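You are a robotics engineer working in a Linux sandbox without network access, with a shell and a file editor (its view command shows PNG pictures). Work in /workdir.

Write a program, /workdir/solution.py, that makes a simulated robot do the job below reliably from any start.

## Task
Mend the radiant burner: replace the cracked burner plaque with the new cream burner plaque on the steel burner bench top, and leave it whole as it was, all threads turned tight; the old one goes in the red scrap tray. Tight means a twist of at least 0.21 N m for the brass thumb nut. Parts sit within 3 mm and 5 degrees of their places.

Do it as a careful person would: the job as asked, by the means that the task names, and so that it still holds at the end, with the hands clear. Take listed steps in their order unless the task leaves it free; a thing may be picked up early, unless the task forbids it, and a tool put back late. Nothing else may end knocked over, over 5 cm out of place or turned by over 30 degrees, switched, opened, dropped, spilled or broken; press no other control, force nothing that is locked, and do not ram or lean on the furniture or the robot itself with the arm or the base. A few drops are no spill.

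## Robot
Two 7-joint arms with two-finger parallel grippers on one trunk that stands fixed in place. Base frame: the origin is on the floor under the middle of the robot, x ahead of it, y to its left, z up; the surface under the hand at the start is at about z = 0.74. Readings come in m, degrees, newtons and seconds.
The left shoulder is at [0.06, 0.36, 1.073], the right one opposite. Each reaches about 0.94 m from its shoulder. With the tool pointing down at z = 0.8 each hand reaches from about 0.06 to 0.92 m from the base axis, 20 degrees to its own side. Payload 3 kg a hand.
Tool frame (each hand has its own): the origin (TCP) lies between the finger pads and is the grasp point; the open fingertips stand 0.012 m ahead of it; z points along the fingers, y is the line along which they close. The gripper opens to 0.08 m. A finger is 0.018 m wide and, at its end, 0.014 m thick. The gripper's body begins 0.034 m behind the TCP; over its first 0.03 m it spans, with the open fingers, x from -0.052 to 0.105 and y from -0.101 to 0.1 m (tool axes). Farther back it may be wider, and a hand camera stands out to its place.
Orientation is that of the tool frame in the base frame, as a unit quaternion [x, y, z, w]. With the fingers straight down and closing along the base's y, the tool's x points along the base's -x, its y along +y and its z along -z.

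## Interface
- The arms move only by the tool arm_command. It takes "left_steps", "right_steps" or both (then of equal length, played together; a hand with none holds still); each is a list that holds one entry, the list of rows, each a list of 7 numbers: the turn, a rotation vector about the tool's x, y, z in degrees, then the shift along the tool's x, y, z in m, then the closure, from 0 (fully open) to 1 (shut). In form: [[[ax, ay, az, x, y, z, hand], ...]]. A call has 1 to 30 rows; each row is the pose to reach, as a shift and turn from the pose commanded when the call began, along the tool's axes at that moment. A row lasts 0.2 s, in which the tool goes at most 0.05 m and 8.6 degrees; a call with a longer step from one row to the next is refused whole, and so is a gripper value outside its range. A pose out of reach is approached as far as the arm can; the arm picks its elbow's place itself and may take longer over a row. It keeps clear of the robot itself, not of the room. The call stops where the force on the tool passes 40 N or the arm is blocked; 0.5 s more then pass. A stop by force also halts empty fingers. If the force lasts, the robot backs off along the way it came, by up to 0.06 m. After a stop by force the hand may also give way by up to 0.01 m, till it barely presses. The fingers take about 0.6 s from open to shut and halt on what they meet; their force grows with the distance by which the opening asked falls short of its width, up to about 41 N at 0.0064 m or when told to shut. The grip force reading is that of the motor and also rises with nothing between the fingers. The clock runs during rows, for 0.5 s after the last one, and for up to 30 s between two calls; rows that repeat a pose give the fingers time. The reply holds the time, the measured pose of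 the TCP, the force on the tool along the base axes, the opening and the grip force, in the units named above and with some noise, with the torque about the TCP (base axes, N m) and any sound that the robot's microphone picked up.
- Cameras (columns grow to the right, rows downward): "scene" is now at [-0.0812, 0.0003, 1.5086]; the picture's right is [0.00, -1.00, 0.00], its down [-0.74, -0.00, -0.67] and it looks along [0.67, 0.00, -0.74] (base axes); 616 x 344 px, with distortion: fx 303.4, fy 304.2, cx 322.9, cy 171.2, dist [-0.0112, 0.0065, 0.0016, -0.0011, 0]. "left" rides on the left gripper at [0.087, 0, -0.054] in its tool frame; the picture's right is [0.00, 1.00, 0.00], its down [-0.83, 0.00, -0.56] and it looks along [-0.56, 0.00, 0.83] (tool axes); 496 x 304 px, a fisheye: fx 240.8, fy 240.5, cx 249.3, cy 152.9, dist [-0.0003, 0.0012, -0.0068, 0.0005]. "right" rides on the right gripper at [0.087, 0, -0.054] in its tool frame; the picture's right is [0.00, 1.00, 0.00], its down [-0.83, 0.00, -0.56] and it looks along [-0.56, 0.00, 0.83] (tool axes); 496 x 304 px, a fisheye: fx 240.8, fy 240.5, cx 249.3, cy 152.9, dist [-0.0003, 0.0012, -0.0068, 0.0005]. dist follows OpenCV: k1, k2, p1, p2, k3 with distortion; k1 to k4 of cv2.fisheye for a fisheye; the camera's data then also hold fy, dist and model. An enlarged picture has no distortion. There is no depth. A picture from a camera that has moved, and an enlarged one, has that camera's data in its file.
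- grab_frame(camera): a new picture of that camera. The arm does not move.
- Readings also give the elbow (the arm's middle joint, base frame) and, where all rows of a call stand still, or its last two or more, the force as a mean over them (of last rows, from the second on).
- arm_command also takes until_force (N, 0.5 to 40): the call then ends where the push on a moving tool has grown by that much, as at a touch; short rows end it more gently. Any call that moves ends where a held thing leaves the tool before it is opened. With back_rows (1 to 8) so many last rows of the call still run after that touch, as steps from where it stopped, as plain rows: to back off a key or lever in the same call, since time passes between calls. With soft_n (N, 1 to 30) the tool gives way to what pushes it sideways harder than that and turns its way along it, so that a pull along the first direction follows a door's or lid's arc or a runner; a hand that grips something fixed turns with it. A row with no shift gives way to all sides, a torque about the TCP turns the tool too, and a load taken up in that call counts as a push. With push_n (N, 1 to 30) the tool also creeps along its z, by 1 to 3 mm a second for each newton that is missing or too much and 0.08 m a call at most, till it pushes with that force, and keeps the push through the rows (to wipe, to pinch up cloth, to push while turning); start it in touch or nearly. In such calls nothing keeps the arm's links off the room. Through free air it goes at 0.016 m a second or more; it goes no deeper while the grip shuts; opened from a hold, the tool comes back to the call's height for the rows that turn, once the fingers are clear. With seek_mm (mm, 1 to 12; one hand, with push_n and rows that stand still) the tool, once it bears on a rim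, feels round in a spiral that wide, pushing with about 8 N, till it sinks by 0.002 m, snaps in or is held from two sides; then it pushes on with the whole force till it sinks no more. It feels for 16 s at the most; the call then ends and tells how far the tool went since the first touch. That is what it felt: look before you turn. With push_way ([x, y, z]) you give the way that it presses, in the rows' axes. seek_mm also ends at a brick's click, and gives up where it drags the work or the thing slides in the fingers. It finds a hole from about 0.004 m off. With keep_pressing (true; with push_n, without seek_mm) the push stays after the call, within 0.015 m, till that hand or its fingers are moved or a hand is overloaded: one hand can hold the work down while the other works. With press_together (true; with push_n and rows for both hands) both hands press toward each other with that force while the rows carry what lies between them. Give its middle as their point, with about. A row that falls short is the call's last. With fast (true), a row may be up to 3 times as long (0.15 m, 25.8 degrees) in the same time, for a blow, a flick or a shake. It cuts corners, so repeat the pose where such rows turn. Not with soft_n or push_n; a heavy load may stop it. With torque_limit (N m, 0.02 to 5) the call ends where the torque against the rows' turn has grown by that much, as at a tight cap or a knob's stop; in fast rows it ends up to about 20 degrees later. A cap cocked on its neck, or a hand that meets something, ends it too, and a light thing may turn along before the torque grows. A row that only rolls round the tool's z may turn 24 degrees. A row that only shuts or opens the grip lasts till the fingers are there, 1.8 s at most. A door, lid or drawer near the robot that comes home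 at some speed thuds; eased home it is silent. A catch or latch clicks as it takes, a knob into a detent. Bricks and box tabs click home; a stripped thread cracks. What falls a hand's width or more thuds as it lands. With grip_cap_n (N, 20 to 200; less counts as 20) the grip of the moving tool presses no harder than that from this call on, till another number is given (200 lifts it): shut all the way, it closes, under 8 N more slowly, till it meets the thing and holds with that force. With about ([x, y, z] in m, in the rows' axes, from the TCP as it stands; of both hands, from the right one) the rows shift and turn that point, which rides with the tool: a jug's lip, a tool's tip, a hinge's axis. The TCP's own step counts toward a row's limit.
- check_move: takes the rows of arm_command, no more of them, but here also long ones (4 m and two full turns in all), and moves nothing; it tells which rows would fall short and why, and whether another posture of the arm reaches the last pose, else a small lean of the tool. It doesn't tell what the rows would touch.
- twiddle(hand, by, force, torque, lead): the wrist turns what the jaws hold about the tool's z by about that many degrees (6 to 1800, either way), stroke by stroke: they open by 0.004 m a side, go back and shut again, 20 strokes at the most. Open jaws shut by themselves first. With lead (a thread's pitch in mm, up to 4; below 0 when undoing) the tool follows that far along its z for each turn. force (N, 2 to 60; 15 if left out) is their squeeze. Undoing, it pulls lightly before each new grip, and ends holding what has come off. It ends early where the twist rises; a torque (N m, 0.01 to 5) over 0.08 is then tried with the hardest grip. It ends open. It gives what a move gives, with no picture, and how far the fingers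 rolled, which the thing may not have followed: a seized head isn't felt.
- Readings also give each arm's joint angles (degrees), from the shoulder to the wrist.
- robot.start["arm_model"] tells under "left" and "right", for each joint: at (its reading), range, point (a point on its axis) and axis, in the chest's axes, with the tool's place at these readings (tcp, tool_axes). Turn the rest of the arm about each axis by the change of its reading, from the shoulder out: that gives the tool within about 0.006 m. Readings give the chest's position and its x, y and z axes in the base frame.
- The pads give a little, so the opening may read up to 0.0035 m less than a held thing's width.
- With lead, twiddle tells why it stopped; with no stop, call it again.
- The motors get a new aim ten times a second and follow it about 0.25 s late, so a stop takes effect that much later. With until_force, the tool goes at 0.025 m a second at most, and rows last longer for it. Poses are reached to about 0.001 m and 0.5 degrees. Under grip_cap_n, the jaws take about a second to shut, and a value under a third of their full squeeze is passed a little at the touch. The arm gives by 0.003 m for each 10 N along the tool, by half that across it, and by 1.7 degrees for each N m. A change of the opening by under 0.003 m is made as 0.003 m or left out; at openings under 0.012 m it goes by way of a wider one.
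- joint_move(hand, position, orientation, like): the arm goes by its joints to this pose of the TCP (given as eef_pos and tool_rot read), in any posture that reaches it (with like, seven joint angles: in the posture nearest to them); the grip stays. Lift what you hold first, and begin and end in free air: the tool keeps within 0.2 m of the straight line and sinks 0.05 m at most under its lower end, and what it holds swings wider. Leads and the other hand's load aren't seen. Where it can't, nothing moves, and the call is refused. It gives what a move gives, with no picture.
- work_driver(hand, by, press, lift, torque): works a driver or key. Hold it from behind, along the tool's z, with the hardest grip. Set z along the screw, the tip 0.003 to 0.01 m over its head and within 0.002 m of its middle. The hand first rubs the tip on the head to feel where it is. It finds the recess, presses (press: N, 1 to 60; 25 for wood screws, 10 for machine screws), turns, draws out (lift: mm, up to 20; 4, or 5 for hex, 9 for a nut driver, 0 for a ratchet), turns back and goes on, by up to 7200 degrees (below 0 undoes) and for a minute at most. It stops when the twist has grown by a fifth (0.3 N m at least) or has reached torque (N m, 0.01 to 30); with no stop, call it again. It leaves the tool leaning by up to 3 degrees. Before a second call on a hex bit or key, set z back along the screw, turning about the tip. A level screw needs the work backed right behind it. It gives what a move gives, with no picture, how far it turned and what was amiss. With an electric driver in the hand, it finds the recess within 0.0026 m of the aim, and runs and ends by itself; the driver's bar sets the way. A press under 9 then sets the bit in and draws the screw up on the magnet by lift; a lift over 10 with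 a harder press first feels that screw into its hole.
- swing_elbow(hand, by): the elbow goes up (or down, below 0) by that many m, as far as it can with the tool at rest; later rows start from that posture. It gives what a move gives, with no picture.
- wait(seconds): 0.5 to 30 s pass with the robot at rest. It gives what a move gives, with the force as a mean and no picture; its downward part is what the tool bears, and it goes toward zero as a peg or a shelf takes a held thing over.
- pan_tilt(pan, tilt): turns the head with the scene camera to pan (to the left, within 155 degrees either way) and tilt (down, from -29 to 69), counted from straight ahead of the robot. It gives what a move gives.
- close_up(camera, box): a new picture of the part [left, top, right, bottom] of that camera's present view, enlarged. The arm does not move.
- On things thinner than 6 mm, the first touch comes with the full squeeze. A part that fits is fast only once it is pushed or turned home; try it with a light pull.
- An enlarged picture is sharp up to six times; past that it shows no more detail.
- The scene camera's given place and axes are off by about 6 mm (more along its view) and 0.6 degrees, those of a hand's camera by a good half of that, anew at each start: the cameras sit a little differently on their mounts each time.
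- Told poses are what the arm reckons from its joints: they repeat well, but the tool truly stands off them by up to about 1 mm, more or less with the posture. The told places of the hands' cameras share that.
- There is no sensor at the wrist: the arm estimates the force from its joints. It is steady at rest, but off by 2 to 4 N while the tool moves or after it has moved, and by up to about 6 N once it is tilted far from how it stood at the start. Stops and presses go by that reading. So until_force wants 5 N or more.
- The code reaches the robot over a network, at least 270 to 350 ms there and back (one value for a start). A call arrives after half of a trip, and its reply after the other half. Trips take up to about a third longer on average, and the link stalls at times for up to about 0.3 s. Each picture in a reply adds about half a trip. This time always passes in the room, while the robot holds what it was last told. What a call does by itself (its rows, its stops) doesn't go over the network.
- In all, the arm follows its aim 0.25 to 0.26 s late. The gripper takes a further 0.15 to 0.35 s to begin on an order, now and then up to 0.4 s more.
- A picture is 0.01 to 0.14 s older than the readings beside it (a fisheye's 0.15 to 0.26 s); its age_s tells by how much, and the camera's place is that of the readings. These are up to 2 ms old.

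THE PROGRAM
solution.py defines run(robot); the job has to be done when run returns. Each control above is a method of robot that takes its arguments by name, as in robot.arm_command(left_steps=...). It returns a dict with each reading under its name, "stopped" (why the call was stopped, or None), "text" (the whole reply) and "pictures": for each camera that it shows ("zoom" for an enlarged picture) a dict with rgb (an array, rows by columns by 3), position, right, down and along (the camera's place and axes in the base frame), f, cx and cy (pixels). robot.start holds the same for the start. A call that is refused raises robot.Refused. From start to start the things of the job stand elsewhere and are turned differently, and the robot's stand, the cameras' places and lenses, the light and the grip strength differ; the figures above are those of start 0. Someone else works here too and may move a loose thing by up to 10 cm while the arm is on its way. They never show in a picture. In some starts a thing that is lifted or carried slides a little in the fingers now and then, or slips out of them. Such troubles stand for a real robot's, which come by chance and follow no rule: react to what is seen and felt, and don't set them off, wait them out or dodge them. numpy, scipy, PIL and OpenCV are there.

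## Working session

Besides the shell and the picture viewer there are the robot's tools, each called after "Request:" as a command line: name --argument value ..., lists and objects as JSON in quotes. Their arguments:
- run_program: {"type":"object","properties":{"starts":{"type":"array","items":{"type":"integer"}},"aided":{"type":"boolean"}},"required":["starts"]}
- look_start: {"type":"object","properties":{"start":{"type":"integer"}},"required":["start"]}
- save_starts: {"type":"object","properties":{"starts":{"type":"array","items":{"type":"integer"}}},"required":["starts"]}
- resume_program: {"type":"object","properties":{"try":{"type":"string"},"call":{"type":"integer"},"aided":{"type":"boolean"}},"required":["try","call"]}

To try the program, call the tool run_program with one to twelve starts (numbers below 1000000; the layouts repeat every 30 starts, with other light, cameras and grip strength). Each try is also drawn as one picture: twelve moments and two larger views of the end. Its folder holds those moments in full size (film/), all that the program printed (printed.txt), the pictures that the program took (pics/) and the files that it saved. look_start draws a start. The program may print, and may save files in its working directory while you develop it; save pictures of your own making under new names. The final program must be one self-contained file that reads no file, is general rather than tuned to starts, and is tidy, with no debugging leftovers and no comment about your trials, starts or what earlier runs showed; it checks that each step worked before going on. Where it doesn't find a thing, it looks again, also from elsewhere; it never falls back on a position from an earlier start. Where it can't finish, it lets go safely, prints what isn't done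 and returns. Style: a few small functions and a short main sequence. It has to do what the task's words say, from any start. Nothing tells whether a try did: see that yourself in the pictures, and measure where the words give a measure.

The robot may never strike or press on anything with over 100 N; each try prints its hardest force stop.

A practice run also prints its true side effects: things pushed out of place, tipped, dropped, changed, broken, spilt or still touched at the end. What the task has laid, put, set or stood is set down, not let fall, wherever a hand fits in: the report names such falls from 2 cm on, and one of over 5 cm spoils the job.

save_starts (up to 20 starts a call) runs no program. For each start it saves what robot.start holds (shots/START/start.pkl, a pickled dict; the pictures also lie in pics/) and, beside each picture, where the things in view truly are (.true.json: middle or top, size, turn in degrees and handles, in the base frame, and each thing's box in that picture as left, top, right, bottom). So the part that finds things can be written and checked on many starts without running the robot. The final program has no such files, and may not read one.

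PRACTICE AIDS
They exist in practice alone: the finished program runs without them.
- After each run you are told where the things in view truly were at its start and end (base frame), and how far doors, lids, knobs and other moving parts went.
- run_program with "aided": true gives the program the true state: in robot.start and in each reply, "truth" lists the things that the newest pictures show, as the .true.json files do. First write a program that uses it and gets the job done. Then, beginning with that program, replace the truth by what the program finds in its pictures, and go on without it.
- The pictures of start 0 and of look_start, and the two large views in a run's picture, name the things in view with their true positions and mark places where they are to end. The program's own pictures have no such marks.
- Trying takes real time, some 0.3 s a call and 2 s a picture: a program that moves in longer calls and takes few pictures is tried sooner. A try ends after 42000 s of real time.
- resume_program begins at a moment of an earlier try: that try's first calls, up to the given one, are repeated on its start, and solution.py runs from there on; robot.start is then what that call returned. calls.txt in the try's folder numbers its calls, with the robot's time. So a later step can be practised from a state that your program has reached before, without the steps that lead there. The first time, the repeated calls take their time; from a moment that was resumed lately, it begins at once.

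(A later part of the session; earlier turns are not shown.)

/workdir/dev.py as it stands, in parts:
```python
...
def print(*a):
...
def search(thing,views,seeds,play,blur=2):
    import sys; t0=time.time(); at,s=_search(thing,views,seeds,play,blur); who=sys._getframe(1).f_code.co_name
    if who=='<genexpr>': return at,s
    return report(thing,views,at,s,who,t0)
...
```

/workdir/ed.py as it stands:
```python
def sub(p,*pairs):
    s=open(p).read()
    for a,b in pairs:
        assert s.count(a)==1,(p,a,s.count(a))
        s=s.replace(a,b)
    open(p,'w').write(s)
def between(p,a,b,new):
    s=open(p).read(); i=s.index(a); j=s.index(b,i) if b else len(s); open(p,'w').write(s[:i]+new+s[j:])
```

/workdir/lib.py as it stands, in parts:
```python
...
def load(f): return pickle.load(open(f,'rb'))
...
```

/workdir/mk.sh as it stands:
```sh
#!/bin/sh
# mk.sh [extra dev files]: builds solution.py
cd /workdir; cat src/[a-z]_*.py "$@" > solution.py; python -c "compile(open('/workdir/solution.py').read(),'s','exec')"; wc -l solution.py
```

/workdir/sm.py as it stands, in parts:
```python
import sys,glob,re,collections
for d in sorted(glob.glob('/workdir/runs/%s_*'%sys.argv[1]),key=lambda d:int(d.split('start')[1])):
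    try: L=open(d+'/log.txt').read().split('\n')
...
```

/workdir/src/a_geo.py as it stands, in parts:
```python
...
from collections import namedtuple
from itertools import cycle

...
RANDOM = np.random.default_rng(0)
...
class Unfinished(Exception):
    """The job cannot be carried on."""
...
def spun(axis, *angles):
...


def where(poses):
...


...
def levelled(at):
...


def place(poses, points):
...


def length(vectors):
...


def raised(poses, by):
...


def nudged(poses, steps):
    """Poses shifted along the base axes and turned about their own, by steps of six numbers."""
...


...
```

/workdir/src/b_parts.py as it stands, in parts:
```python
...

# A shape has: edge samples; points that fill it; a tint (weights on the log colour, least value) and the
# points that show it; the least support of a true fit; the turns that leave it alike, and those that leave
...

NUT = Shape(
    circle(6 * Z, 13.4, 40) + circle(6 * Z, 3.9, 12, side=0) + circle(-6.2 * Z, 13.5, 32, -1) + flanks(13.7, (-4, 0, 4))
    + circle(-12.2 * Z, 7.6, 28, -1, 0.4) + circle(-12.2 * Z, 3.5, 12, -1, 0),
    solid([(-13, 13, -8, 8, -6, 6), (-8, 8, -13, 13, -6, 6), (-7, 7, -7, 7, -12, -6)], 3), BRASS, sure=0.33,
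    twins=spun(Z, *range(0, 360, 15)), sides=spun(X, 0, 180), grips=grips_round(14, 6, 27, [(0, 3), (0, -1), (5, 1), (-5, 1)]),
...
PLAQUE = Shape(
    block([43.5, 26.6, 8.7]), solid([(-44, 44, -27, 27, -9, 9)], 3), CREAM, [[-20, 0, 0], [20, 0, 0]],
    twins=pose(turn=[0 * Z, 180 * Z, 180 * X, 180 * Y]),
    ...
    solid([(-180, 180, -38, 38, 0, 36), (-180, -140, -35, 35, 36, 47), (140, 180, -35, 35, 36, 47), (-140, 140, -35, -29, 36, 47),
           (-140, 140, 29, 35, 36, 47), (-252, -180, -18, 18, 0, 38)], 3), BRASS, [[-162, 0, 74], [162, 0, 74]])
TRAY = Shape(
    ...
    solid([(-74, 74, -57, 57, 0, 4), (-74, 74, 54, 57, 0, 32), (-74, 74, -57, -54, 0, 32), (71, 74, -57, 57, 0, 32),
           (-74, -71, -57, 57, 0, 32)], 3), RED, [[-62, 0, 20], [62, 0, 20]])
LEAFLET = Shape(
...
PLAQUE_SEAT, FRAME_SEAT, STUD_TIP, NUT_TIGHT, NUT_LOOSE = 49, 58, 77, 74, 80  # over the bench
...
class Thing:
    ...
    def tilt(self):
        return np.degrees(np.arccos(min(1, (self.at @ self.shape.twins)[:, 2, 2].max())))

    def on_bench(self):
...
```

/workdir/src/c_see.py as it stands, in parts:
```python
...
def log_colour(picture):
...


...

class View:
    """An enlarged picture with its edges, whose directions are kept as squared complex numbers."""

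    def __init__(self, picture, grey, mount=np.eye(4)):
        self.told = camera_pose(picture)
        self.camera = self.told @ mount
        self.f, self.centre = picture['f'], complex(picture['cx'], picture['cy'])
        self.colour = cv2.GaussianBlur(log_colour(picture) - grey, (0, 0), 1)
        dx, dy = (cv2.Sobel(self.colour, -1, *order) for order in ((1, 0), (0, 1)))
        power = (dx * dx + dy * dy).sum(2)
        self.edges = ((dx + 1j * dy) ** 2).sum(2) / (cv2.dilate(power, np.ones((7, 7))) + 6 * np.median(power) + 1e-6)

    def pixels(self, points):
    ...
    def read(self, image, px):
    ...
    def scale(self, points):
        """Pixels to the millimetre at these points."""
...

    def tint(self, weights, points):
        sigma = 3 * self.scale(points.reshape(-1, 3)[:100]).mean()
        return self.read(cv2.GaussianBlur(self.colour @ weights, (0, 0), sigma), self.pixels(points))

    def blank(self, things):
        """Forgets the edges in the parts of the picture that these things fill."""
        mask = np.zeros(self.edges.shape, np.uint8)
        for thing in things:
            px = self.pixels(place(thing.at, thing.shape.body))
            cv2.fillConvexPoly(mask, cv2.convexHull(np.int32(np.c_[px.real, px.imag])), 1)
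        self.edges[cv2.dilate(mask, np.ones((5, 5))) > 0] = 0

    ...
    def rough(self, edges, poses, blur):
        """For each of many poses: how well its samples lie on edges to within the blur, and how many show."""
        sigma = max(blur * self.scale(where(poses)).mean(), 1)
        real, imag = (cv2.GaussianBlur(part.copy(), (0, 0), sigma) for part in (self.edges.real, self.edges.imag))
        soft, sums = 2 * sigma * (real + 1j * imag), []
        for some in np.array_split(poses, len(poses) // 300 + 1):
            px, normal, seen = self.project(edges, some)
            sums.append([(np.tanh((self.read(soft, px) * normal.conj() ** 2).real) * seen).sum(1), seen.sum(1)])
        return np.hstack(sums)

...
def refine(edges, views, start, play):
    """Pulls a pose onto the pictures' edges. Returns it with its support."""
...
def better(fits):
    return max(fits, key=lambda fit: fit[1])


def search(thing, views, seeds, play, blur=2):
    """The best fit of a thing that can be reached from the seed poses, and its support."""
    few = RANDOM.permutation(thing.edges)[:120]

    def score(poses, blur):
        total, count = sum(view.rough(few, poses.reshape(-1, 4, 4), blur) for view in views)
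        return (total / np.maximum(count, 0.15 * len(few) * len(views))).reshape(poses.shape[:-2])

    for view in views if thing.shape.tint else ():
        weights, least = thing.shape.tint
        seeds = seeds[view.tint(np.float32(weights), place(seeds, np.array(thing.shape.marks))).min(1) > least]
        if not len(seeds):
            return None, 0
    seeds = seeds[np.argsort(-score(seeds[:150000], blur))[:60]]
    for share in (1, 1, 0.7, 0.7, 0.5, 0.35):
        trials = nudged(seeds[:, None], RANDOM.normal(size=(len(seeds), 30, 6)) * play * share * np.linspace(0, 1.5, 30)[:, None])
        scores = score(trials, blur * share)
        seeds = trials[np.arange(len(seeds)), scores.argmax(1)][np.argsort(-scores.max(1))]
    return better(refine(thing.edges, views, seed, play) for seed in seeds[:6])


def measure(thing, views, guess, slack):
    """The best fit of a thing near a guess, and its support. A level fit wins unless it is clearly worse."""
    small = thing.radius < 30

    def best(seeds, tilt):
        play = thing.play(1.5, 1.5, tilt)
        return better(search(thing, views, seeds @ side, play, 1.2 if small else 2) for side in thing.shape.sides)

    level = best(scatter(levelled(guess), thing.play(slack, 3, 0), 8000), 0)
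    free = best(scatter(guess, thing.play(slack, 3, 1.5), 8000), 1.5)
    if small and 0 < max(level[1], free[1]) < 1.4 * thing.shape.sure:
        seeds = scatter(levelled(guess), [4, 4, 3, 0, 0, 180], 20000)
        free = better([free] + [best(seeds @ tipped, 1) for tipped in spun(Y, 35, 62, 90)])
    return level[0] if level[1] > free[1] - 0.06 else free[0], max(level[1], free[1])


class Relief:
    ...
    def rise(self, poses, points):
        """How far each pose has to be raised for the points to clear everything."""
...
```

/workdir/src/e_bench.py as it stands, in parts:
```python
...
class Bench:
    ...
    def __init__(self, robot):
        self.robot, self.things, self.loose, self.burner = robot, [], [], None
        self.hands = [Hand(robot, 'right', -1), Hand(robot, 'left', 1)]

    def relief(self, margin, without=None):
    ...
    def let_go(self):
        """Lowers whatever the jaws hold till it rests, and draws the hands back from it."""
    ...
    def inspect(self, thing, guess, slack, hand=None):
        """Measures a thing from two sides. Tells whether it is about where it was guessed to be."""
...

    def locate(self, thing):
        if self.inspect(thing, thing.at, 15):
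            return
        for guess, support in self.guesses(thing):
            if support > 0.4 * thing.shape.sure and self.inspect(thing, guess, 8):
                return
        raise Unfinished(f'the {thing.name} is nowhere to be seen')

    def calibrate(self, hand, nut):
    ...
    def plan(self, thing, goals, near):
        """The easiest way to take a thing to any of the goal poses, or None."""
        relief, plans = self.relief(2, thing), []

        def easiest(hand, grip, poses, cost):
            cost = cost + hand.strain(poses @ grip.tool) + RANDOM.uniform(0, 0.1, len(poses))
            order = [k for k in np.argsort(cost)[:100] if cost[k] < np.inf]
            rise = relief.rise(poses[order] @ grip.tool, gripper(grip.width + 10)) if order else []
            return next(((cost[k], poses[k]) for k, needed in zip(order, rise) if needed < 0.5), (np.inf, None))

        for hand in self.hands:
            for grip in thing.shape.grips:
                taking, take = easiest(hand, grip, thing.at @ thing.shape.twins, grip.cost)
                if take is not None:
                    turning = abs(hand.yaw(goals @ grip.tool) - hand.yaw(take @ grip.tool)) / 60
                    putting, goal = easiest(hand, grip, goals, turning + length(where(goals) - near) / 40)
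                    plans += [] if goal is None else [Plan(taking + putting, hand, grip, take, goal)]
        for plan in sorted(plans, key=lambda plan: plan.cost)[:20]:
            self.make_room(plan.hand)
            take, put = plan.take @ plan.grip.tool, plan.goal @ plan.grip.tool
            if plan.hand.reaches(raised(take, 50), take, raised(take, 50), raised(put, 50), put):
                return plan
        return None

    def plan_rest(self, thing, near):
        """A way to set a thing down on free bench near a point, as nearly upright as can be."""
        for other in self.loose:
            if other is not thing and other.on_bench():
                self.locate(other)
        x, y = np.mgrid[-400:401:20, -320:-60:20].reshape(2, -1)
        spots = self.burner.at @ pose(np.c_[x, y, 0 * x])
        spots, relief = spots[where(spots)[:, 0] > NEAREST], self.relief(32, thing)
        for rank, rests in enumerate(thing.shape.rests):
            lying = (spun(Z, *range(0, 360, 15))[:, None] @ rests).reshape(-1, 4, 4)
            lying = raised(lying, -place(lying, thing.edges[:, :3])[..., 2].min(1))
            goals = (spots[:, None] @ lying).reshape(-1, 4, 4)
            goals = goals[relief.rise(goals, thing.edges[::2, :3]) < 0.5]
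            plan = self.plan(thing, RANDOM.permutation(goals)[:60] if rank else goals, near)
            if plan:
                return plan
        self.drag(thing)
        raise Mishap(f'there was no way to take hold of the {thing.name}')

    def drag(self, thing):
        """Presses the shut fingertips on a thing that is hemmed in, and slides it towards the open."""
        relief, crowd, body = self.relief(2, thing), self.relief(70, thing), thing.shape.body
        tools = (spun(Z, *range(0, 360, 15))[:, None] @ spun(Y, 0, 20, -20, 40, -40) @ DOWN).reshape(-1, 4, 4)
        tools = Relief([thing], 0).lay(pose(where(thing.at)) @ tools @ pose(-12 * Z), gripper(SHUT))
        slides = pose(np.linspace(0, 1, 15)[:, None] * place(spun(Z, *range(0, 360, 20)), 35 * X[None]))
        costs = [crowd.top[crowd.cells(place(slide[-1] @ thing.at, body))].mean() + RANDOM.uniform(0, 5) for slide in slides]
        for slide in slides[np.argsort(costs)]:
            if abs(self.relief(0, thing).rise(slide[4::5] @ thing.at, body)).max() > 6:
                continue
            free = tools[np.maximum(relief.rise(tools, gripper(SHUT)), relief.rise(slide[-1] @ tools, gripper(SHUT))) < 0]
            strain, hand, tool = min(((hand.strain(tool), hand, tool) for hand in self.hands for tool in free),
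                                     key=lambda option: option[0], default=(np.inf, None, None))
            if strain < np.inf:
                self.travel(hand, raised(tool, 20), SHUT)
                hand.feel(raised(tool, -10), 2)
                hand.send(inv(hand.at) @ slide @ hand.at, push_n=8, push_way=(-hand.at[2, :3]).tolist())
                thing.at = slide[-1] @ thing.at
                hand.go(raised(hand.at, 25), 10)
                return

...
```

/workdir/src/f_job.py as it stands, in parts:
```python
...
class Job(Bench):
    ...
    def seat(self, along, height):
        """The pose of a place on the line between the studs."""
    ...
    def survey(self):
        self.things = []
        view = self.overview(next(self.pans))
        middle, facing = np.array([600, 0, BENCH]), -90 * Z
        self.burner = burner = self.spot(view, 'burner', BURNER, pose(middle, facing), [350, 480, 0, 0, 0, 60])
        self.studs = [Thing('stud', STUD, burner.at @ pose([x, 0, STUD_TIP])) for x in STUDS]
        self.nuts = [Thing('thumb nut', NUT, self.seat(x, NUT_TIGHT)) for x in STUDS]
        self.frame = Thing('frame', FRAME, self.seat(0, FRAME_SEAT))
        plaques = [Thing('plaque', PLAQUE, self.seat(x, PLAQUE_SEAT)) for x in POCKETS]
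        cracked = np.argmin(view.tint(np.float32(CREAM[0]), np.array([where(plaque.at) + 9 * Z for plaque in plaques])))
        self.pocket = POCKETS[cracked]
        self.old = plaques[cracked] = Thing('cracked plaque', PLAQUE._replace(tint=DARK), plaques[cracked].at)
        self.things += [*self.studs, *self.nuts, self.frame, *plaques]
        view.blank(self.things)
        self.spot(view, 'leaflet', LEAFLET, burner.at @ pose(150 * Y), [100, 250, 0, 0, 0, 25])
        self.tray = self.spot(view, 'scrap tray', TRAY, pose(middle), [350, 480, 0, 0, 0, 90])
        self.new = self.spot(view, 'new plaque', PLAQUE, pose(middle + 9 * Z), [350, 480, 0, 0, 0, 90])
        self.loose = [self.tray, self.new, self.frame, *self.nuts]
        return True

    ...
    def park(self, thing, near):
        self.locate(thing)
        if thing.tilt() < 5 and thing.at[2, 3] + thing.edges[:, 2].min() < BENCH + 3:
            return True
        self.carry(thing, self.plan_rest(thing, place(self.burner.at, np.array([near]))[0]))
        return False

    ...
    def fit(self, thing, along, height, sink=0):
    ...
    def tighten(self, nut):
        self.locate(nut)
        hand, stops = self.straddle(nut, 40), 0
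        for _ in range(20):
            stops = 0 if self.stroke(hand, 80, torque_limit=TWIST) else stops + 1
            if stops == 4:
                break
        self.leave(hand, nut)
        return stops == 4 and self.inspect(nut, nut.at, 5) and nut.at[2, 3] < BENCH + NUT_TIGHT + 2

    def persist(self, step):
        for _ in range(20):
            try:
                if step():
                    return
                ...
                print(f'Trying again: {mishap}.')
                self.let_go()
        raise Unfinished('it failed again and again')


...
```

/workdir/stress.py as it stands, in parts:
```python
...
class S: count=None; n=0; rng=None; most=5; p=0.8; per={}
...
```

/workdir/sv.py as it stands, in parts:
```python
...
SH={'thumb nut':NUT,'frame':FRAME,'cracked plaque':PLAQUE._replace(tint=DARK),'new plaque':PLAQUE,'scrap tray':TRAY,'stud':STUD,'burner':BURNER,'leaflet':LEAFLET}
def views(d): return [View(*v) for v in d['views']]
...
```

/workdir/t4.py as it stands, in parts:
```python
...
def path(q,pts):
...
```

View /tmp/m.png

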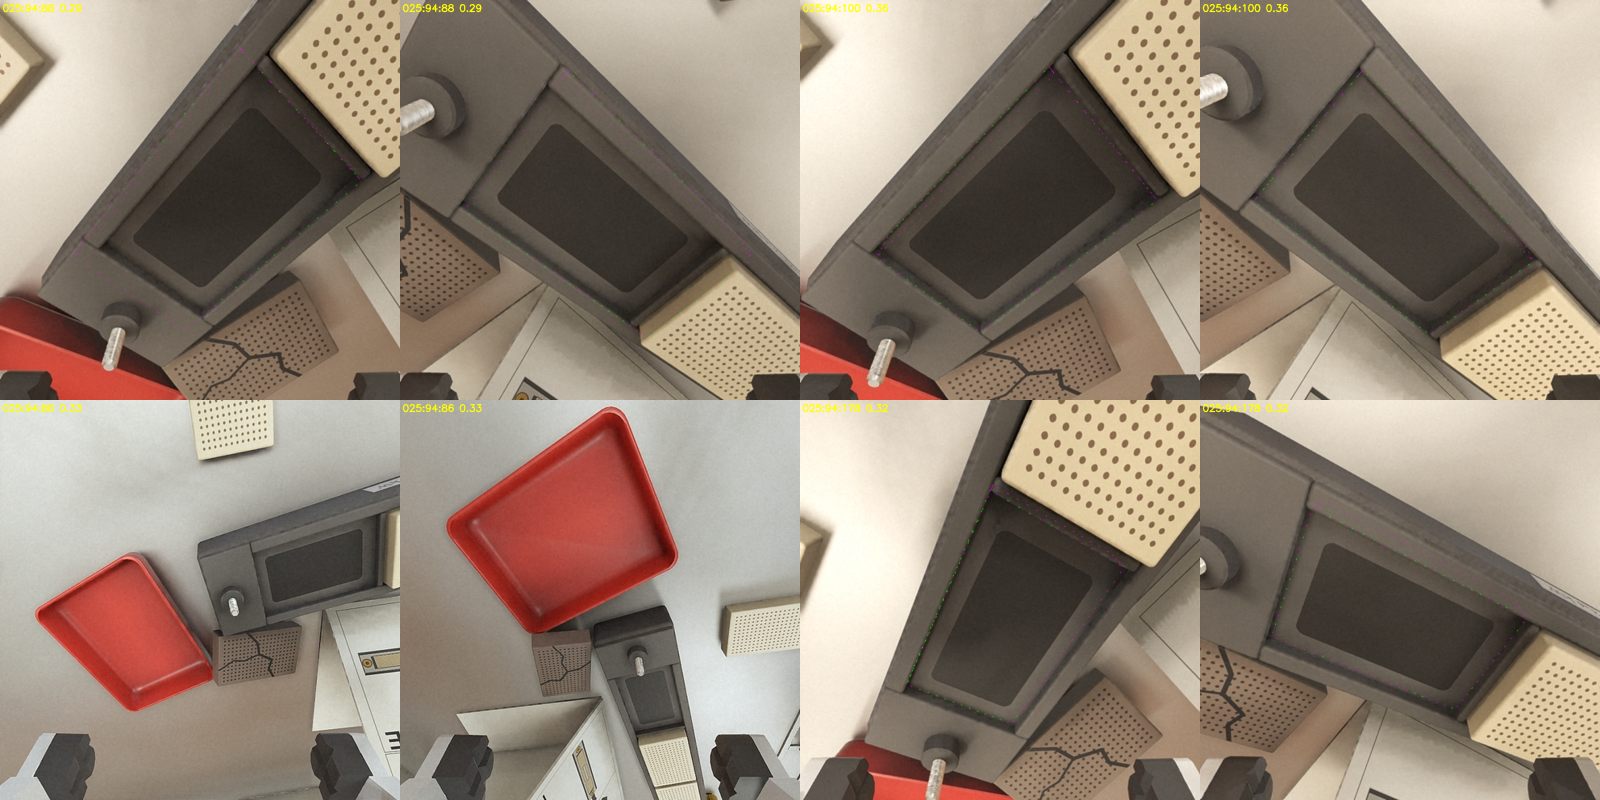

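```bash
cd /workdir; grep -B4 -A6 "no longer" runs/025_start92/log.txt | cut -c1-150; cat > /tmp/e.py <<'E'
import sys; sys.path.insert(0,'/workdir')
from ed import *
between('src/b_parts.py','# A shape has:','NUT = Shape(','''# A shape has: edge samples; points that fill it; its tints (weights on the log colour and its grain, and the least
# value) and the points that show them; the least support of a true fit; the turns that leave it alike, and those
# that leave it nearly so; its grips; and the attitudes to set it down in, best first, each a step towards upright.
Shape = namedtuple('Shape', 'edges body tints marks sure twins sides grips rests',
                   defaults=((), [[0, 0, 0]], 0.28, None, spun(X, 0), (), ()))
BRASS, RED, CREAM = ((0, 1, -1, 0), 0.3), ((1, -1, 0, 0), 0.4), ((-2, 5, -2, 0), -0.1)
DARK, PERFORATED = ((2, -5, 2, 0), -0.05), ((0, 0, 0, 1), 0.01)

''')
sub('src/b_parts.py',("3), BRASS, sure","3), [BRASS], sure"),("3), CREAM,","3), [CREAM],"),("3), BRASS, [[","3), [BRASS], [["),("3), RED,","3), [RED],"),
("np.arccos(min(1, (self.at @ self.shape.twins)[:, 2, 2].max()))","np.arccos(np.clip((self.at @ self.shape.twins)[:, 2, 2].max(), -1, 1))"))
between('src/c_see.py','    def tint(','    def blank(','''    def tint(self, weights, points):
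        """A weighted sum of the log colour and its fine grain, averaged round each of the points."""
        mm, grey = max(self.scale(points.reshape(-1, 3)[:100]).mean(), 1), self.colour.mean(2)
        grain = abs(blurred(grey, 0.5 * mm) - blurred(grey, 1.5 * mm))
        return self.read(blurred(np.dstack([self.colour, grain]) @ np.float32(weights), 3 * mm), self.pixels(points))

''')
sub('src/c_see.py',("class View:",'''def blurred(image, sigma):
    return cv2.GaussianBlur(np.ascontiguousarray(image), (0, 0), sigma)


class View:'''),
("cv2.GaussianBlur(log_colour(picture) - grey, (0, 0), 1)","blurred(log_colour(picture) - grey, 1)"),
("""        real, imag = (cv2.GaussianBlur(part.copy(), (0, 0), sigma) for part in (self.edges.real, self.edges.imag))
        soft, sums = 2 * sigma * (real + 1j * imag), []
""","""        soft, sums = 2 * sigma * (blurred(self.edges.real, sigma) + 1j * blurred(self.edges.imag, sigma)), []
"""))
between('src/c_see.py','def search(','def measure(','''def tinted(shape, views, poses):
    """Those of the poses at which the pictures show the shape's tints."""
    for view, (weights, least) in product(views, shape.tints):
        if len(poses):
            poses = poses[view.tint(weights, place(poses, np.array(shape.marks))).min(1) > least]
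    return poses


def search(thing, views, seeds, play, blur=2):
    """The best fit of a thing that can be reached from the seed poses, and its support."""
    few = RANDOM.permutation(thing.edges)[:120]

    def score(poses, blur):
        total, count = sum(view.rough(few, poses.reshape(-1, 4, 4), blur) for view in views)
        return (total / np.maximum(count, 0.15 * len(few) * len(views))).reshape(poses.shape[:-2])

    seeds = tinted(thing.shape, views, seeds)[:150000]
    if len(seeds):
        seeds = seeds[np.argsort(-score(seeds, blur))[:60]]
        for share in (1, 1, 0.7, 0.7, 0.5, 0.35):
            steps = RANDOM.normal(size=(len(seeds), 30, 6)) * np.linspace(0, 1.5, 30)[:, None]
            trials = nudged(seeds[:, None], steps * play * share)
            scores = score(trials, blur * share)
            seeds = trials[np.arange(len(seeds)), scores.argmax(1)][np.argsort(-scores.max(1))]
    return better(refine(thing.edges, views, seed, play) for seed in tinted(thing.shape, views, seeds)[:6])


''')
sub('src/c_see.py',("    return max(fits, key=lambda fit: fit[1])\n","    return max(fits, key=lambda fit: fit[1], default=(None, 0))\n"),
("    return level[0] if level[1] > free[1] - 0.06 else free[0], max(level[1], free[1])","    return level[0] if level[1] > max(free[1] - 0.06, 0) else free[0], max(level[1], free[1])"))
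sub('src/a_geo.py',("import cycle","import cycle, product"))
sub('src/f_job.py',("view.tint(np.float32(CREAM[0]),","view.tint(CREAM[0],"),("PLAQUE._replace(tint=DARK)","PLAQUE._replace(tints=[DARK, PERFORATED])"),
("""        for _ in range(20):
            try:""","""        self.mishaps = 0
        for _ in range(20):
            try:"""),("""                self.let_go()
""","""                self.mishaps += 1
                self.let_go()
"""))
sub('src/e_bench.py',("self.burner = robot, [], [], None","self.burner, self.mishaps = robot, [], [], None, 0"),
("RANDOM.uniform(0, 0.1, len(poses))","RANDOM.uniform(0, 0.1 + 2 * max(self.mishaps - 1, 0), len(poses))"),
("The easiest way to take a thing to any of the goal poses, or None.","The easiest way to take a thing to any of the goal poses, or None. After mishaps it tries other ways."),
("""    def locate(self, thing):
        if self.inspect(thing, thing.at, 15):
            return
        for guess, support in self.guesses(thing):
            if support > 0.4 * thing.shape.sure and self.inspect(thing, guess, 8):
                return
        raise Unfinished(f'the {thing.name} is nowhere to be seen')
""","""    def find(self, thing):
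        guesses = (guess for guess, support in self.guesses(thing) if support > 0.4 * thing.shape.sure)
        return self.inspect(thing, thing.at, 15) or any(self.inspect(thing, guess, 8) for guess in guesses)

    def locate(self, thing):
        if not (self.find(thing) or self.find(thing)):
            raise Unfinished(f'the {thing.name} is nowhere to be seen')
"""),
("""other.on_bench():
                self.locate(other)""","""other.on_bench():
                self.find(other)"""),
("""        relief, crowd, body = self.relief(2, thing), self.relief(70, thing), thing.shape.body
""","""        relief, crowd = self.relief(2, thing), self.relief(70, thing)
        core = thing.shape.body @ thing.at[:3, :3].T * [0.6, 0.6, 1] + where(thing.at)
"""),
("place(slide[-1] @ thing.at, body)","place(slide[-1], core)"),
("abs(self.relief(0, thing).rise(slide[4::5] @ thing.at, body)).max() > 6","abs(relief.rise(slide, core)).max() > 8"))
sub('sv.py',("tint=DARK","tints=[DARK,PERFORATED]"))
E
python /tmp/e.py
cat > t16.py <<'E'
from sv import *
import re,collections
rows=collections.defaultdict(list)
for run in sorted(glob.glob('runs/025_*')+glob.glob('runs/022_start80')):
    for l in open(run+'/log.txt'):
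        m=re.search(r' S(\d+) (\w+) ([a-z ]+) (\d\.\d\d) .*tilt (\S+) \| err (\[.*?\])',l)
        if m and float(m[4])>0.25 and length(np.array(eval(m[6])))<(7 if m[2]!='spot' else 25) and SH[m[3]].tints and (m[2] not in ('inspect','calibrate') or int(m[1])%3==0):
            d=load(run+'/s%s.pkl'%m[1]); sh=SH[m[3]]
            for k,(w,least) in enumerate(sh.tints):
                rows[(m[3],m[2],least)].append((min(v.tint(w,place(d['at'][None],np.array(sh.marks))).min() for v in views(d)),run[-2:]+':'+m[1]))
for k,v in sorted(rows.items()):
    v.sort(); print(k,len(v),'lowest',['%.3f %s'%x for x in v[:2]],'median %.3f'%v[len(v)//2][0])
E
python t16.py
```

```text
 958.2   S055 inspect cracked plaque 0.36 [620.9,96.8,793.2] yaw -89.7 tilt 0.0 | err [-2.1,-0.2,4.2] yaw -90.0 tilt 0 1s
 968.2    JM l [-4.0,-20.0,-16.0,150.0,-7.0,49.0,-15.0] -> [-20.0,-19.0,-0.0,150.0,0.0,49.0,-20.0] 
 968.2 PLAN cracked plaque 5.7 right take [621.0,97.0,805.0] yaw 90 lean 0 put [548.0,-139.0,765.0] yaw 39 lean 0
 978.3   S056 pick_up cracked plaque 0.15 [624.4,94.6,793.4] yaw 90.0 tilt 0.5 | err [1.4,-2.4,4.4] yaw -90.0 tilt 0 0s
 978.3 Trying again: the cracked plaque is no longer where it was.
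 989.7   S057 inspect scrap tray 0.65 [549.6,-137.8,739.3] yaw -61.8 tilt 1.7 | err [0.7,0.3,-0.7] yaw 118.0 tilt None 1s
1010.0   S058 inspect cracked plaque 0.36 [620.9,96.8,792.5] yaw 90.5 tilt 6.1 | err [-2.1,-0.2,3.5] yaw -90.0 tilt 0 1s
1020.2    JM l [1.0,-20.0,-22.0,150.0,-9.0,49.0,-13.0] -> [-18.0,-19.0,-2.0,151.0,-1.0,48.0,-19.0] 
1020.2 PLAN cracked plaque 6.4 right take [620.0,96.0,804.0] yaw 90 lean 6 put [550.0,-138.0,765.0] yaw 38 lean 0
1030.3   S059 pick_up cracked plaque 0.45 [622.1,96.5,792.1] yaw 88.9 tilt 5.7 | err [-0.9,-0.5,3.1] yaw -90.0 tilt 0 0s
1039.2 PICKED cracked plaque w 53.2
('burner', 'spot', 0.3) 10 lowest ['0.184 96:001', '0.225 97:001'] median 0.293
('cracked plaque', 'check_hold', -0.05) 9 lowest ['0.552 80:048', '0.570 97:095'] median 0.894
('cracked plaque', 'check_hold', 0.01) 9 lowest ['0.026 97:095', '0.058 95:073'] median 0.070
('cracked plaque', 'inspect', -0.05) 12 lowest ['0.238 94:078', '0.274 91:057'] median 0.448
('cracked plaque', 'inspect', 0.01) 12 lowest ['0.018 94:078', '0.049 93:051'] median 0.064
('cracked plaque', 'near', -0.05) 18 lowest ['0.177 91:055', '0.179 91:056'] median 0.348
('cracked plaque', 'near', 0.01) 18 lowest ['0.014 94:077', '0.016 91:056'] median 0.036
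('cracked plaque', 'pick_up', -0.05) 19 lowest ['0.215 91:052', '0.379 80:047'] median 0.576
('cracked plaque', 'pick_up', 0.01) 19 lowest ['0.038 96:062', '0.044 97:094'] median 0.055
('new plaque', 'check_hold', -0.1) 11 lowest ['0.058 97:112', '0.062 89:086'] median 0.219
('new plaque', 'inspect', -0.1) 19 lowest ['0.128 97:045', '0.258 92:075'] median 0.328
('new plaque', 'near', -0.1) 19 lowest ['0.315 89:030', '0.315 89:029'] median 0.445
('new plaque', 'pick_up', -0.1) 20 lowest ['0.048 89:069', '0.069 89:085'] median 0.274
('new plaque', 'spot', -0.1) 8 lowest ['0.505 80:004', '0.518 98:004'] median 0.559
('scrap tray', 'inspect', 0.4) 49 lowest ['0.686 98:066', '0.717 98:081'] median 0.812
('scrap tray', 'spot', 0.4) 11 lowest ['0.517 97:003', '0.534 92:003'] median 0.650
('thumb nut', 'calibrate', 0.3) 65 lowest ['0.613 97:012', '0.620 80:012'] median 0.668
('thumb nut', 'check_hold', 0.3) 36 lowest ['0.364 97:073', '0.381 80:079'] median 0.747
('thumb nut', 'inspect', 0.3) 102 lowest ['0.592 99:102', '0.606 96:102'] median 0.669
('thumb nut', 'near', 0.3) 47 lowest ['0.619 97:048', '0.686 97:131'] median 0.768
('thumb nut', 'pick_up', 0.3) 59 lowest ['0.549 97:078', '0.575 94:036'] median 0.730
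```

```bash
cd /workdir; cat > /tmp/e.py <<'E'
import sys; sys.path.insert(0,'/workdir')
from ed import *
sub('src/c_see.py',("mm, grey = max(self.scale(points.reshape(-1, 3)[:100]).mean(), 1), self.colour.mean(2)","mm, grey = self.scale(points.reshape(-1, 3)[:100]).mean(), self.colour.mean(2)"))
sub('src/f_job.py',("""        self.locate(thing)
        inside =""","""        self.locate(thing)
        miss = where(thing.at) - where(self.seat(self.pocket, PLAQUE_SEAT))
        if abs(miss).max() < 6:  # In its pocket too little of it shows to tell its height.
            thing.at = raised(levelled(thing.at), -miss[2])
        inside ="""))
E
python /tmp/e.py; sed -i "s/and SH\[m\[3\]\].tints and/and m[2]=='spot' and SH[m[3]].tints and/; s/runs\/025_\*/runs\/02[235]_*/" t16.py; python t16.py
```

```text
('burner', 'spot', 0.3) 28 lowest ['0.446 96:001', '0.452 76:001'] median 0.571
('new plaque', 'spot', -0.1) 15 lowest ['0.522 80:004', '0.522 80:004'] median 0.606
('scrap tray', 'spot', 0.4) 28 lowest ['0.589 97:003', '0.625 90:003'] median 0.781
```

```bash
cd /workdir; sed -i "s/if who=='<genexpr>': return at,s/if who=='<genexpr>' or who=='best': return at,s/" dev.py; ./mk.sh dev.py stress.py; rm -rf runs/0[01]*/s*.pkl runs/0[01]*/pics
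```

```text
1080 solution.py
```

Request:
run_program --starts '[94,100,101,102,103,104,105,106,107,108]' --aided true

```text
start 94: the program ran to its end; ended at 2076 s after 965 calls; force stops 0; side effects: none; picture: runs/026_start94/film.png
truly, at the start (base frame, m): cream burner plaque middle [0.725, 0.284, 0.789], turned -90.0 degrees; cream burner plaque middle [0.725, 0.19, 0.789], turned -90.0 degrees; cream burner plaque middle [0.59, 0.064, 0.749], turned 172.0 degrees; plaque clamp frame middle [0.725, 0.19, 0.813], turned -90.0 degrees; brass thumb nut middle [0.725, 0.352, 0.811], turned -90.0 degrees; brass thumb nut middle [0.725, 0.028, 0.811], turned -90.0 degrees; cracked burner plaque middle [0.725, 0.096, 0.789], turned -90.0 degrees; red scrap tray top [0.754, -0.077, 0.744], turned 12.0 degrees; red scrap tray middle [0.754, -0.077, 0.756], turned 12.0 degrees; radiant burner body middle [0.725, 0.226, 0.778], turned -90.0 degrees
truly, at the end (base frame, m): cream burner plaque middle [0.724, 0.285, 0.789], turned -90.0 degrees; cream burner plaque middle [0.724, 0.191, 0.789], turned -90.0 degrees; cream burner plaque middle [0.724, 0.097, 0.789], turned 90.0 degrees; plaque clamp frame middle [0.724, 0.191, 0.813], turned -90.0 degrees; brass thumb nut middle [0.723, 0.353, 0.811], turned -145.0 degrees; brass thumb nut middle [0.723, 0.029, 0.811], turned 173.0 degrees; cracked burner plaque middle [0.755, -0.077, 0.753], turned -88.0 degrees; red scrap tray top [0.754, -0.077, 0.744], turned 12.0 degrees
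of the fingers.
2065.3 The burner is mended.

start 100: the program ran to its end; ended at 2169 s after 1031 calls; force stops 0; side effects: none; picture: runs/026_start100/film.png
truly, at the start (base frame, m): cream burner plaque middle [0.675, 0.084, 0.789], turned -90.0 degrees; cream burner plaque middle [0.675, -0.01, 0.789], turned -90.0 degrees; cream burner plaque middle [0.437, -0.295, 0.749], turned -154.0 degrees; plaque clamp frame middle [0.675, -0.01, 0.813], turned -90.0 degrees; brass thumb nut middle [0.675, 0.152, 0.811], turned -90.0 degrees; brass thumb nut middle [0.675, -0.172, 0.811], turned -90.0 degrees; cracked burner plaque middle [0.675, -0.104, 0.789], turned -90.0 degrees; red scrap tray top [0.779, -0.331, 0.744], turned -81.0 degrees; radiant burner body middle [0.675, 0.026, 0.778], turned -90.0 degrees; leaflet middle [0.853, -0.01, 0.873], turned -84.0 degrees; red scrap tray middle [0.779, -0.331, 0.756], turned -81.0 degrees
truly, at the end (base frame, m): cream burner plaque middle [0.675, 0.084, 0.789], turned -90.0 degrees; cream burner plaque middle [0.675, -0.01, 0.789], turned -90.0 degrees; cream burner plaque middle [0.676, -0.103, 0.789], turned -90.0 degrees; plaque clamp frame middle [0.676, -0.009, 0.813], turned -90.0 degrees; brass thumb nut middle [0.674, 0.152, 0.811], turned -135.0 degrees; brass thumb nut middle [0.676, -0.172, 0.811], turned 137.0 degrees; cracked burner plaque middle [0.781, -0.332, 0.753], turned -170.0 degrees; red scrap tray top [0.78, -0.332, 0.744], turned -80.0 degrees
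of the fingers.
2157.8 The burner is mended.

start 101: the program ran to its end; ended at 999 s after 447 calls; force stops 0; side effects: none; picture: runs/026_start101/film.png
truly, at the start (base frame, m): cream burner plaque middle [0.675, 0.284, 0.789], turned -90.0 degrees; cream burner plaque middle [0.675, 0.19, 0.789], turned -90.0 degrees; cream burner plaque middle [0.526, 0.26, 0.749], turned -28.0 degrees; plaque clamp frame middle [0.675, 0.19, 0.813], turned -90.0 degrees; brass thumb nut middle [0.675, 0.352, 0.811], turned -90.0 degrees; brass thumb nut middle [0.675, 0.028, 0.811], turned -90.0 degrees; cracked burner plaque middle [0.675, 0.096, 0.789], turned -90.0 degrees; red scrap tray top [0.593, -0.134, 0.744], turned 18.0 degrees; red scrap tray middle [0.593, -0.134, 0.756], turned 18.0 degrees; radiant burner body middle [0.675, 0.226, 0.778], turned -90.0 degrees
truly, at the end (base frame, m): cream burner plaque middle [0.675, 0.284, 0.789], turned -90.0 degrees; cream burner plaque middle [0.675, 0.19, 0.789], turned -90.0 degrees; cream burner plaque middle [0.526, 0.26, 0.749], turned -28.0 degrees; plaque clamp frame middle [0.675, 0.191, 0.813], turned -90.0 degrees; brass thumb nut middle [0.013, 0.17, 0.06], turned 34.0 degrees; brass thumb nut middle [0.555, -0.029, 0.749], turned 77.0 degrees; cracked burner plaque middle [0.675, 0.096, 0.789], turned -90.0 degrees; red scrap tray top [0.593, -0.134, 0.744], turned 18.0 degrees
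ghten the first nut; tighten the second nut.

start 102: the program ran to its end; ended at 2232 s after 999 calls; force stops 0; side effects: none; picture: runs/026_start102/film.png
truly, at the start (base frame, m): cream burner plaque middle [0.625, 0.234, 0.789], turned -90.0 degrees; cream burner plaque middle [0.625, 0.14, 0.789], turned -90.0 degrees; cream burner plaque middle [0.463, 0.134, 0.749], turned -64.0 degrees; plaque clamp frame middle [0.625, 0.14, 0.813], turned -90.0 degrees; brass thumb nut middle [0.625, 0.302, 0.811], turned -90.0 degrees; brass thumb nut middle [0.625, -0.022, 0.811], turned -90.0 degrees; cracked burner plaque middle [0.625, 0.046, 0.789], turned -90.0 degrees; red scrap tray top [0.636, -0.166, 0.744], turned -121.0 degrees; red scrap tray middle [0.636, -0.166, 0.756], turned -121.0 degrees; radiant burner body middle [0.625, 0.176, 0.778], turned -90.0 degrees; leaflet middle [0.892, 0.016, 0.873], turned -96.0 degrees
truly, at the end (base frame, m): cream burner plaque middle [0.624, 0.233, 0.789], turned -90.0 degrees; cream burner plaque middle [0.624, 0.139, 0.789], turned -90.0 degrees; cream burner plaque middle [0.625, 0.044, 0.789], turned -90.0 degrees; plaque clamp frame middle [0.625, 0.139, 0.813], turned -90.0 degrees; brass thumb nut middle [0.624, 0.301, 0.811], turned -120.0 degrees; brass thumb nut middle [0.624, -0.023, 0.811], turned -7.0 degrees; cracked burner plaque middle [0.637, -0.167, 0.753], turned -41.0 degrees; red scrap tray top [0.636, -0.166, 0.744], turned -121.0 degrees
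r where it was.
2221.2 The burner is mended.

start 103: the program ran to its end; ended at 2250 s after 1060 calls; force stops 0; side effects: none; picture: runs/026_start103/film.png
truly, at the start (base frame, m): cream burner plaque middle [0.725, 0.084, 0.789], turned -90.0 degrees; cream burner plaque middle [0.725, -0.01, 0.789], turned -90.0 degrees; cream burner plaque middle [0.58, -0.077, 0.749], turned 18.0 degrees; plaque clamp frame middle [0.725, -0.01, 0.813], turned -90.0 degrees; brass thumb nut middle [0.725, 0.152, 0.811], turned -90.0 degrees; brass thumb nut middle [0.725, -0.172, 0.811], turned -90.0 degrees; cracked burner plaque middle [0.725, -0.104, 0.789], turned -90.0 degrees; red scrap tray top [0.83, -0.355, 0.744], turned -113.0 degrees; radiant burner body middle [0.725, 0.026, 0.778], turned -90.0 degrees; red scrap tray middle [0.83, -0.355, 0.756], turned -113.0 degrees; leaflet middle [0.964, 0.1, 0.873], turned -77.0 degrees
truly, at the end (base frame, m): 
of the fingers.
2237.4 The burner is mended.

start 104: the program ran to its end; ended at 2264 s after 1044 calls; force stops 0; side effects: none; picture: runs/026_start104/film.png
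truly, at the start (base frame, m): cream burner plaque middle [0.725, 0.234, 0.789], turned -90.0 degrees; cream burner plaque middle [0.725, 0.14, 0.789], turned -90.0 degrees; cream burner plaque middle [0.569, -0.132, 0.749], turned 101.0 degrees; plaque clamp frame middle [0.725, 0.14, 0.813], turned -90.0 degrees; brass thumb nut middle [0.725, 0.302, 0.811], turned -90.0 degrees; brass thumb nut middle [0.725, -0.022, 0.811], turned -90.0 degrees; cracked burner plaque middle [0.725, 0.046, 0.789], turned -90.0 degrees; red scrap tray top [0.568, 0.121, 0.744], turned 97.0 degrees; red scrap tray middle [0.568, 0.121, 0.756], turned 97.0 degrees
truly, at the end (base frame, m): cream burner plaque middle [0.722, 0.235, 0.789], turned -90.0 degrees; cream burner plaque middle [0.722, 0.141, 0.789], turned -90.0 degrees; cream burner plaque middle [0.723, 0.047, 0.789], turned 90.0 degrees; plaque clamp frame middle [0.723, 0.141, 0.813], turned -90.0 degrees; brass thumb nut middle [0.722, 0.303, 0.811], turned 93.0 degrees; brass thumb nut middle [0.722, -0.021, 0.811], turned -22.0 degrees; cracked burner plaque middle [0.569, 0.122, 0.753], turned -3.0 degrees; red scrap tray top [0.568, 0.121, 0.744], turned 97.0 degrees
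 the thumb nut.
2252.5 The burner is mended.

start 105: the program ran to its end; ended at 1932 s after 770 calls; force stops 0; side effects: none; picture: runs/026_start105/film.png
truly, at the start (base frame, m): cream burner plaque middle [0.725, 0.134, 0.789], turned -90.0 degrees; cream burner plaque middle [0.725, 0.04, 0.789], turned -90.0 degrees; cream burner plaque middle [0.546, -0.274, 0.749], turned 1.0 degrees; plaque clamp frame middle [0.725, 0.04, 0.813], turned -90.0 degrees; brass thumb nut middle [0.725, 0.202, 0.811], turned -90.0 degrees; brass thumb nut middle [0.725, -0.122, 0.811], turned -90.0 degrees; cracked burner plaque middle [0.725, -0.054, 0.789], turned -90.0 degrees; red scrap tray top [0.808, -0.297, 0.744], turned -70.0 degrees; red scrap tray middle [0.808, -0.297, 0.756], turned -70.0 degrees; radiant burner body middle [0.725, 0.076, 0.778], turned -90.0 degrees
truly, at the end (base frame, m): cream burner plaque middle [0.725, 0.134, 0.789], turned -90.0 degrees; cream burner plaque middle [0.725, 0.04, 0.789], turned -90.0 degrees; cream burner plaque middle [0.546, -0.274, 0.749], turned 1.0 degrees; plaque clamp frame middle [0.57, 0.053, 0.755], turned -84.0 degrees; brass thumb nut middle [0.605, 0.3, 0.749], turned -94.0 degrees; brass thumb nut middle [0.606, -0.199, 0.749], turned -103.0 degrees; cracked burner plaque middle [0.725, -0.054, 0.789], turned -90.0 degrees; red scrap tray top [0.808, -0.297, 0.744], turned -70.0 degrees
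ghten the first nut; tighten the second nut.

start 106: the program ran to its end; ended at 2731 s after 1254 calls; force stops 0; side effects: none; picture: runs/026_start106/film.png
truly, at the start (base frame, m): cream burner plaque middle [0.775, 0.184, 0.789], turned -90.0 degrees; cream burner plaque middle [0.775, 0.09, 0.789], turned -90.0 degrees; cream burner plaque middle [0.752, -0.178, 0.749], turned -37.0 degrees; plaque clamp frame middle [0.775, 0.09, 0.813], turned -90.0 degrees; brass thumb nut middle [0.775, 0.252, 0.811], turned -90.0 degrees; brass thumb nut middle [0.775, -0.072, 0.811], turned -90.0 degrees; cracked burner plaque middle [0.775, -0.004, 0.789], turned -90.0 degrees; red scrap tray top [0.545, 0.003, 0.744], turned 93.0 degrees; red scrap tray middle [0.545, 0.003, 0.756], turned 93.0 degrees; radiant burner body middle [0.775, 0.126, 0.778], turned -90.0 degrees
truly, at the end (base frame, m): cream burner plaque middle [0.773, 0.184, 0.789], turned -91.0 degrees; cream burner plaque middle [0.772, 0.09, 0.789], turned -91.0 degrees; cream burner plaque middle [0.772, -0.004, 0.789], turned -91.0 degrees; plaque clamp frame middle [0.773, 0.089, 0.813], turned -91.0 degrees; brass thumb nut middle [0.773, 0.252, 0.811], turned -160.0 degrees; brass thumb nut middle [0.77, -0.072, 0.811], turned -29.0 degrees; cracked burner plaque middle [0.545, 0.003, 0.753], turned 3.0 degrees; red scrap tray top [0.545, 0.003, 0.744], turned 93.0 degrees
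of the fingers.
2720.3 The burner is mended.

start 107: the program ran to its end; ended at 2313 s after 1000 calls; force stops 0; side effects: none; picture: runs/026_start107/film.png
truly, at the start (base frame, m): cream burner plaque middle [0.775, 0.234, 0.789], turned -90.0 degrees; cream burner plaque middle [0.775, 0.14, 0.789], turned -90.0 degrees; cream burner plaque middle [0.656, -0.048, 0.749], turned -122.0 degrees; plaque clamp frame middle [0.775, 0.14, 0.813], turned -90.0 degrees; brass thumb nut middle [0.775, 0.302, 0.811], turned -90.0 degrees; brass thumb nut middle [0.775, -0.022, 0.811], turned -90.0 degrees; cracked burner plaque middle [0.775, 0.046, 0.789], turned -90.0 degrees; red scrap tray top [0.826, -0.178, 0.744], turned -99.0 degrees; red scrap tray middle [0.826, -0.178, 0.756], turned -99.0 degrees; radiant burner body middle [0.775, 0.176, 0.778], turned -90.0 degrees
truly, at the end (base frame, m): cream burner plaque middle [0.773, 0.233, 0.789], turned -90.0 degrees; cream burner plaque middle [0.773, 0.139, 0.789], turned -90.0 degrees; cream burner plaque middle [0.656, -0.048, 0.749], turned -122.0 degrees; plaque clamp frame middle [0.773, 0.139, 0.813], turned -90.0 degrees; brass thumb nut middle [0.755, 0.393, 0.749], turned 176.0 degrees; brass thumb nut middle [0.573, 0.002, 0.749], turned -56.0 degrees; cracked burner plaque middle [0.773, 0.045, 0.789], turned -90.0 degrees; red scrap tray top [0.826, -0.178, 0.744], turned -99.0 degrees
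ghten the first nut; tighten the second nut.

start 108: the program ran to its end; ended at 3073 s after 1398 calls; force stops 0; side effects: none; picture: runs/026_start108/film.png
truly, at the start (base frame, m): cream burner plaque middle [0.725, 0.184, 0.789], turned -90.0 degrees; cream burner plaque middle [0.725, 0.09, 0.789], turned -90.0 degrees; cream burner plaque middle [0.603, 0.091, 0.749], turned 54.0 degrees; plaque clamp frame middle [0.725, 0.09, 0.813], turned -90.0 degrees; brass thumb nut middle [0.725, 0.252, 0.811], turned -90.0 degrees; brass thumb nut middle [0.725, -0.072, 0.811], turned -90.0 degrees; cracked burner plaque middle [0.725, -0.004, 0.789], turned -90.0 degrees; red scrap tray top [0.518, -0.217, 0.744], turned 76.0 degrees; red scrap tray middle [0.518, -0.217, 0.756], turned 76.0 degrees; radiant burner body middle [0.725, 0.126, 0.778], turned -90.0 degrees
truly, at the end (base frame, m): cream burner plaque middle [0.726, 0.184, 0.789], turned -90.0 degrees; cream burner plaque middle [0.726, 0.09, 0.789], turned -90.0 degrees; cream burner plaque middle [0.726, -0.005, 0.789], turned 90.0 degrees; plaque clamp frame middle [0.726, 0.089, 0.813], turned -90.0 degrees; brass thumb nut middle [0.725, 0.251, 0.811], turned -146.0 degrees; brass thumb nut middle [0.726, -0.073, 0.811], turned -137.0 degrees; cracked burner plaque middle [0.519, -0.217, 0.753], turned 177.0 degrees; red scrap tray top [0.518, -0.217, 0.744], turned 76.0 degrees; red scrap tray middle [0.518, -0.217, 0.756], turned 76.0 degrees
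of the fingers.
3061.8 The burner is mended.
```

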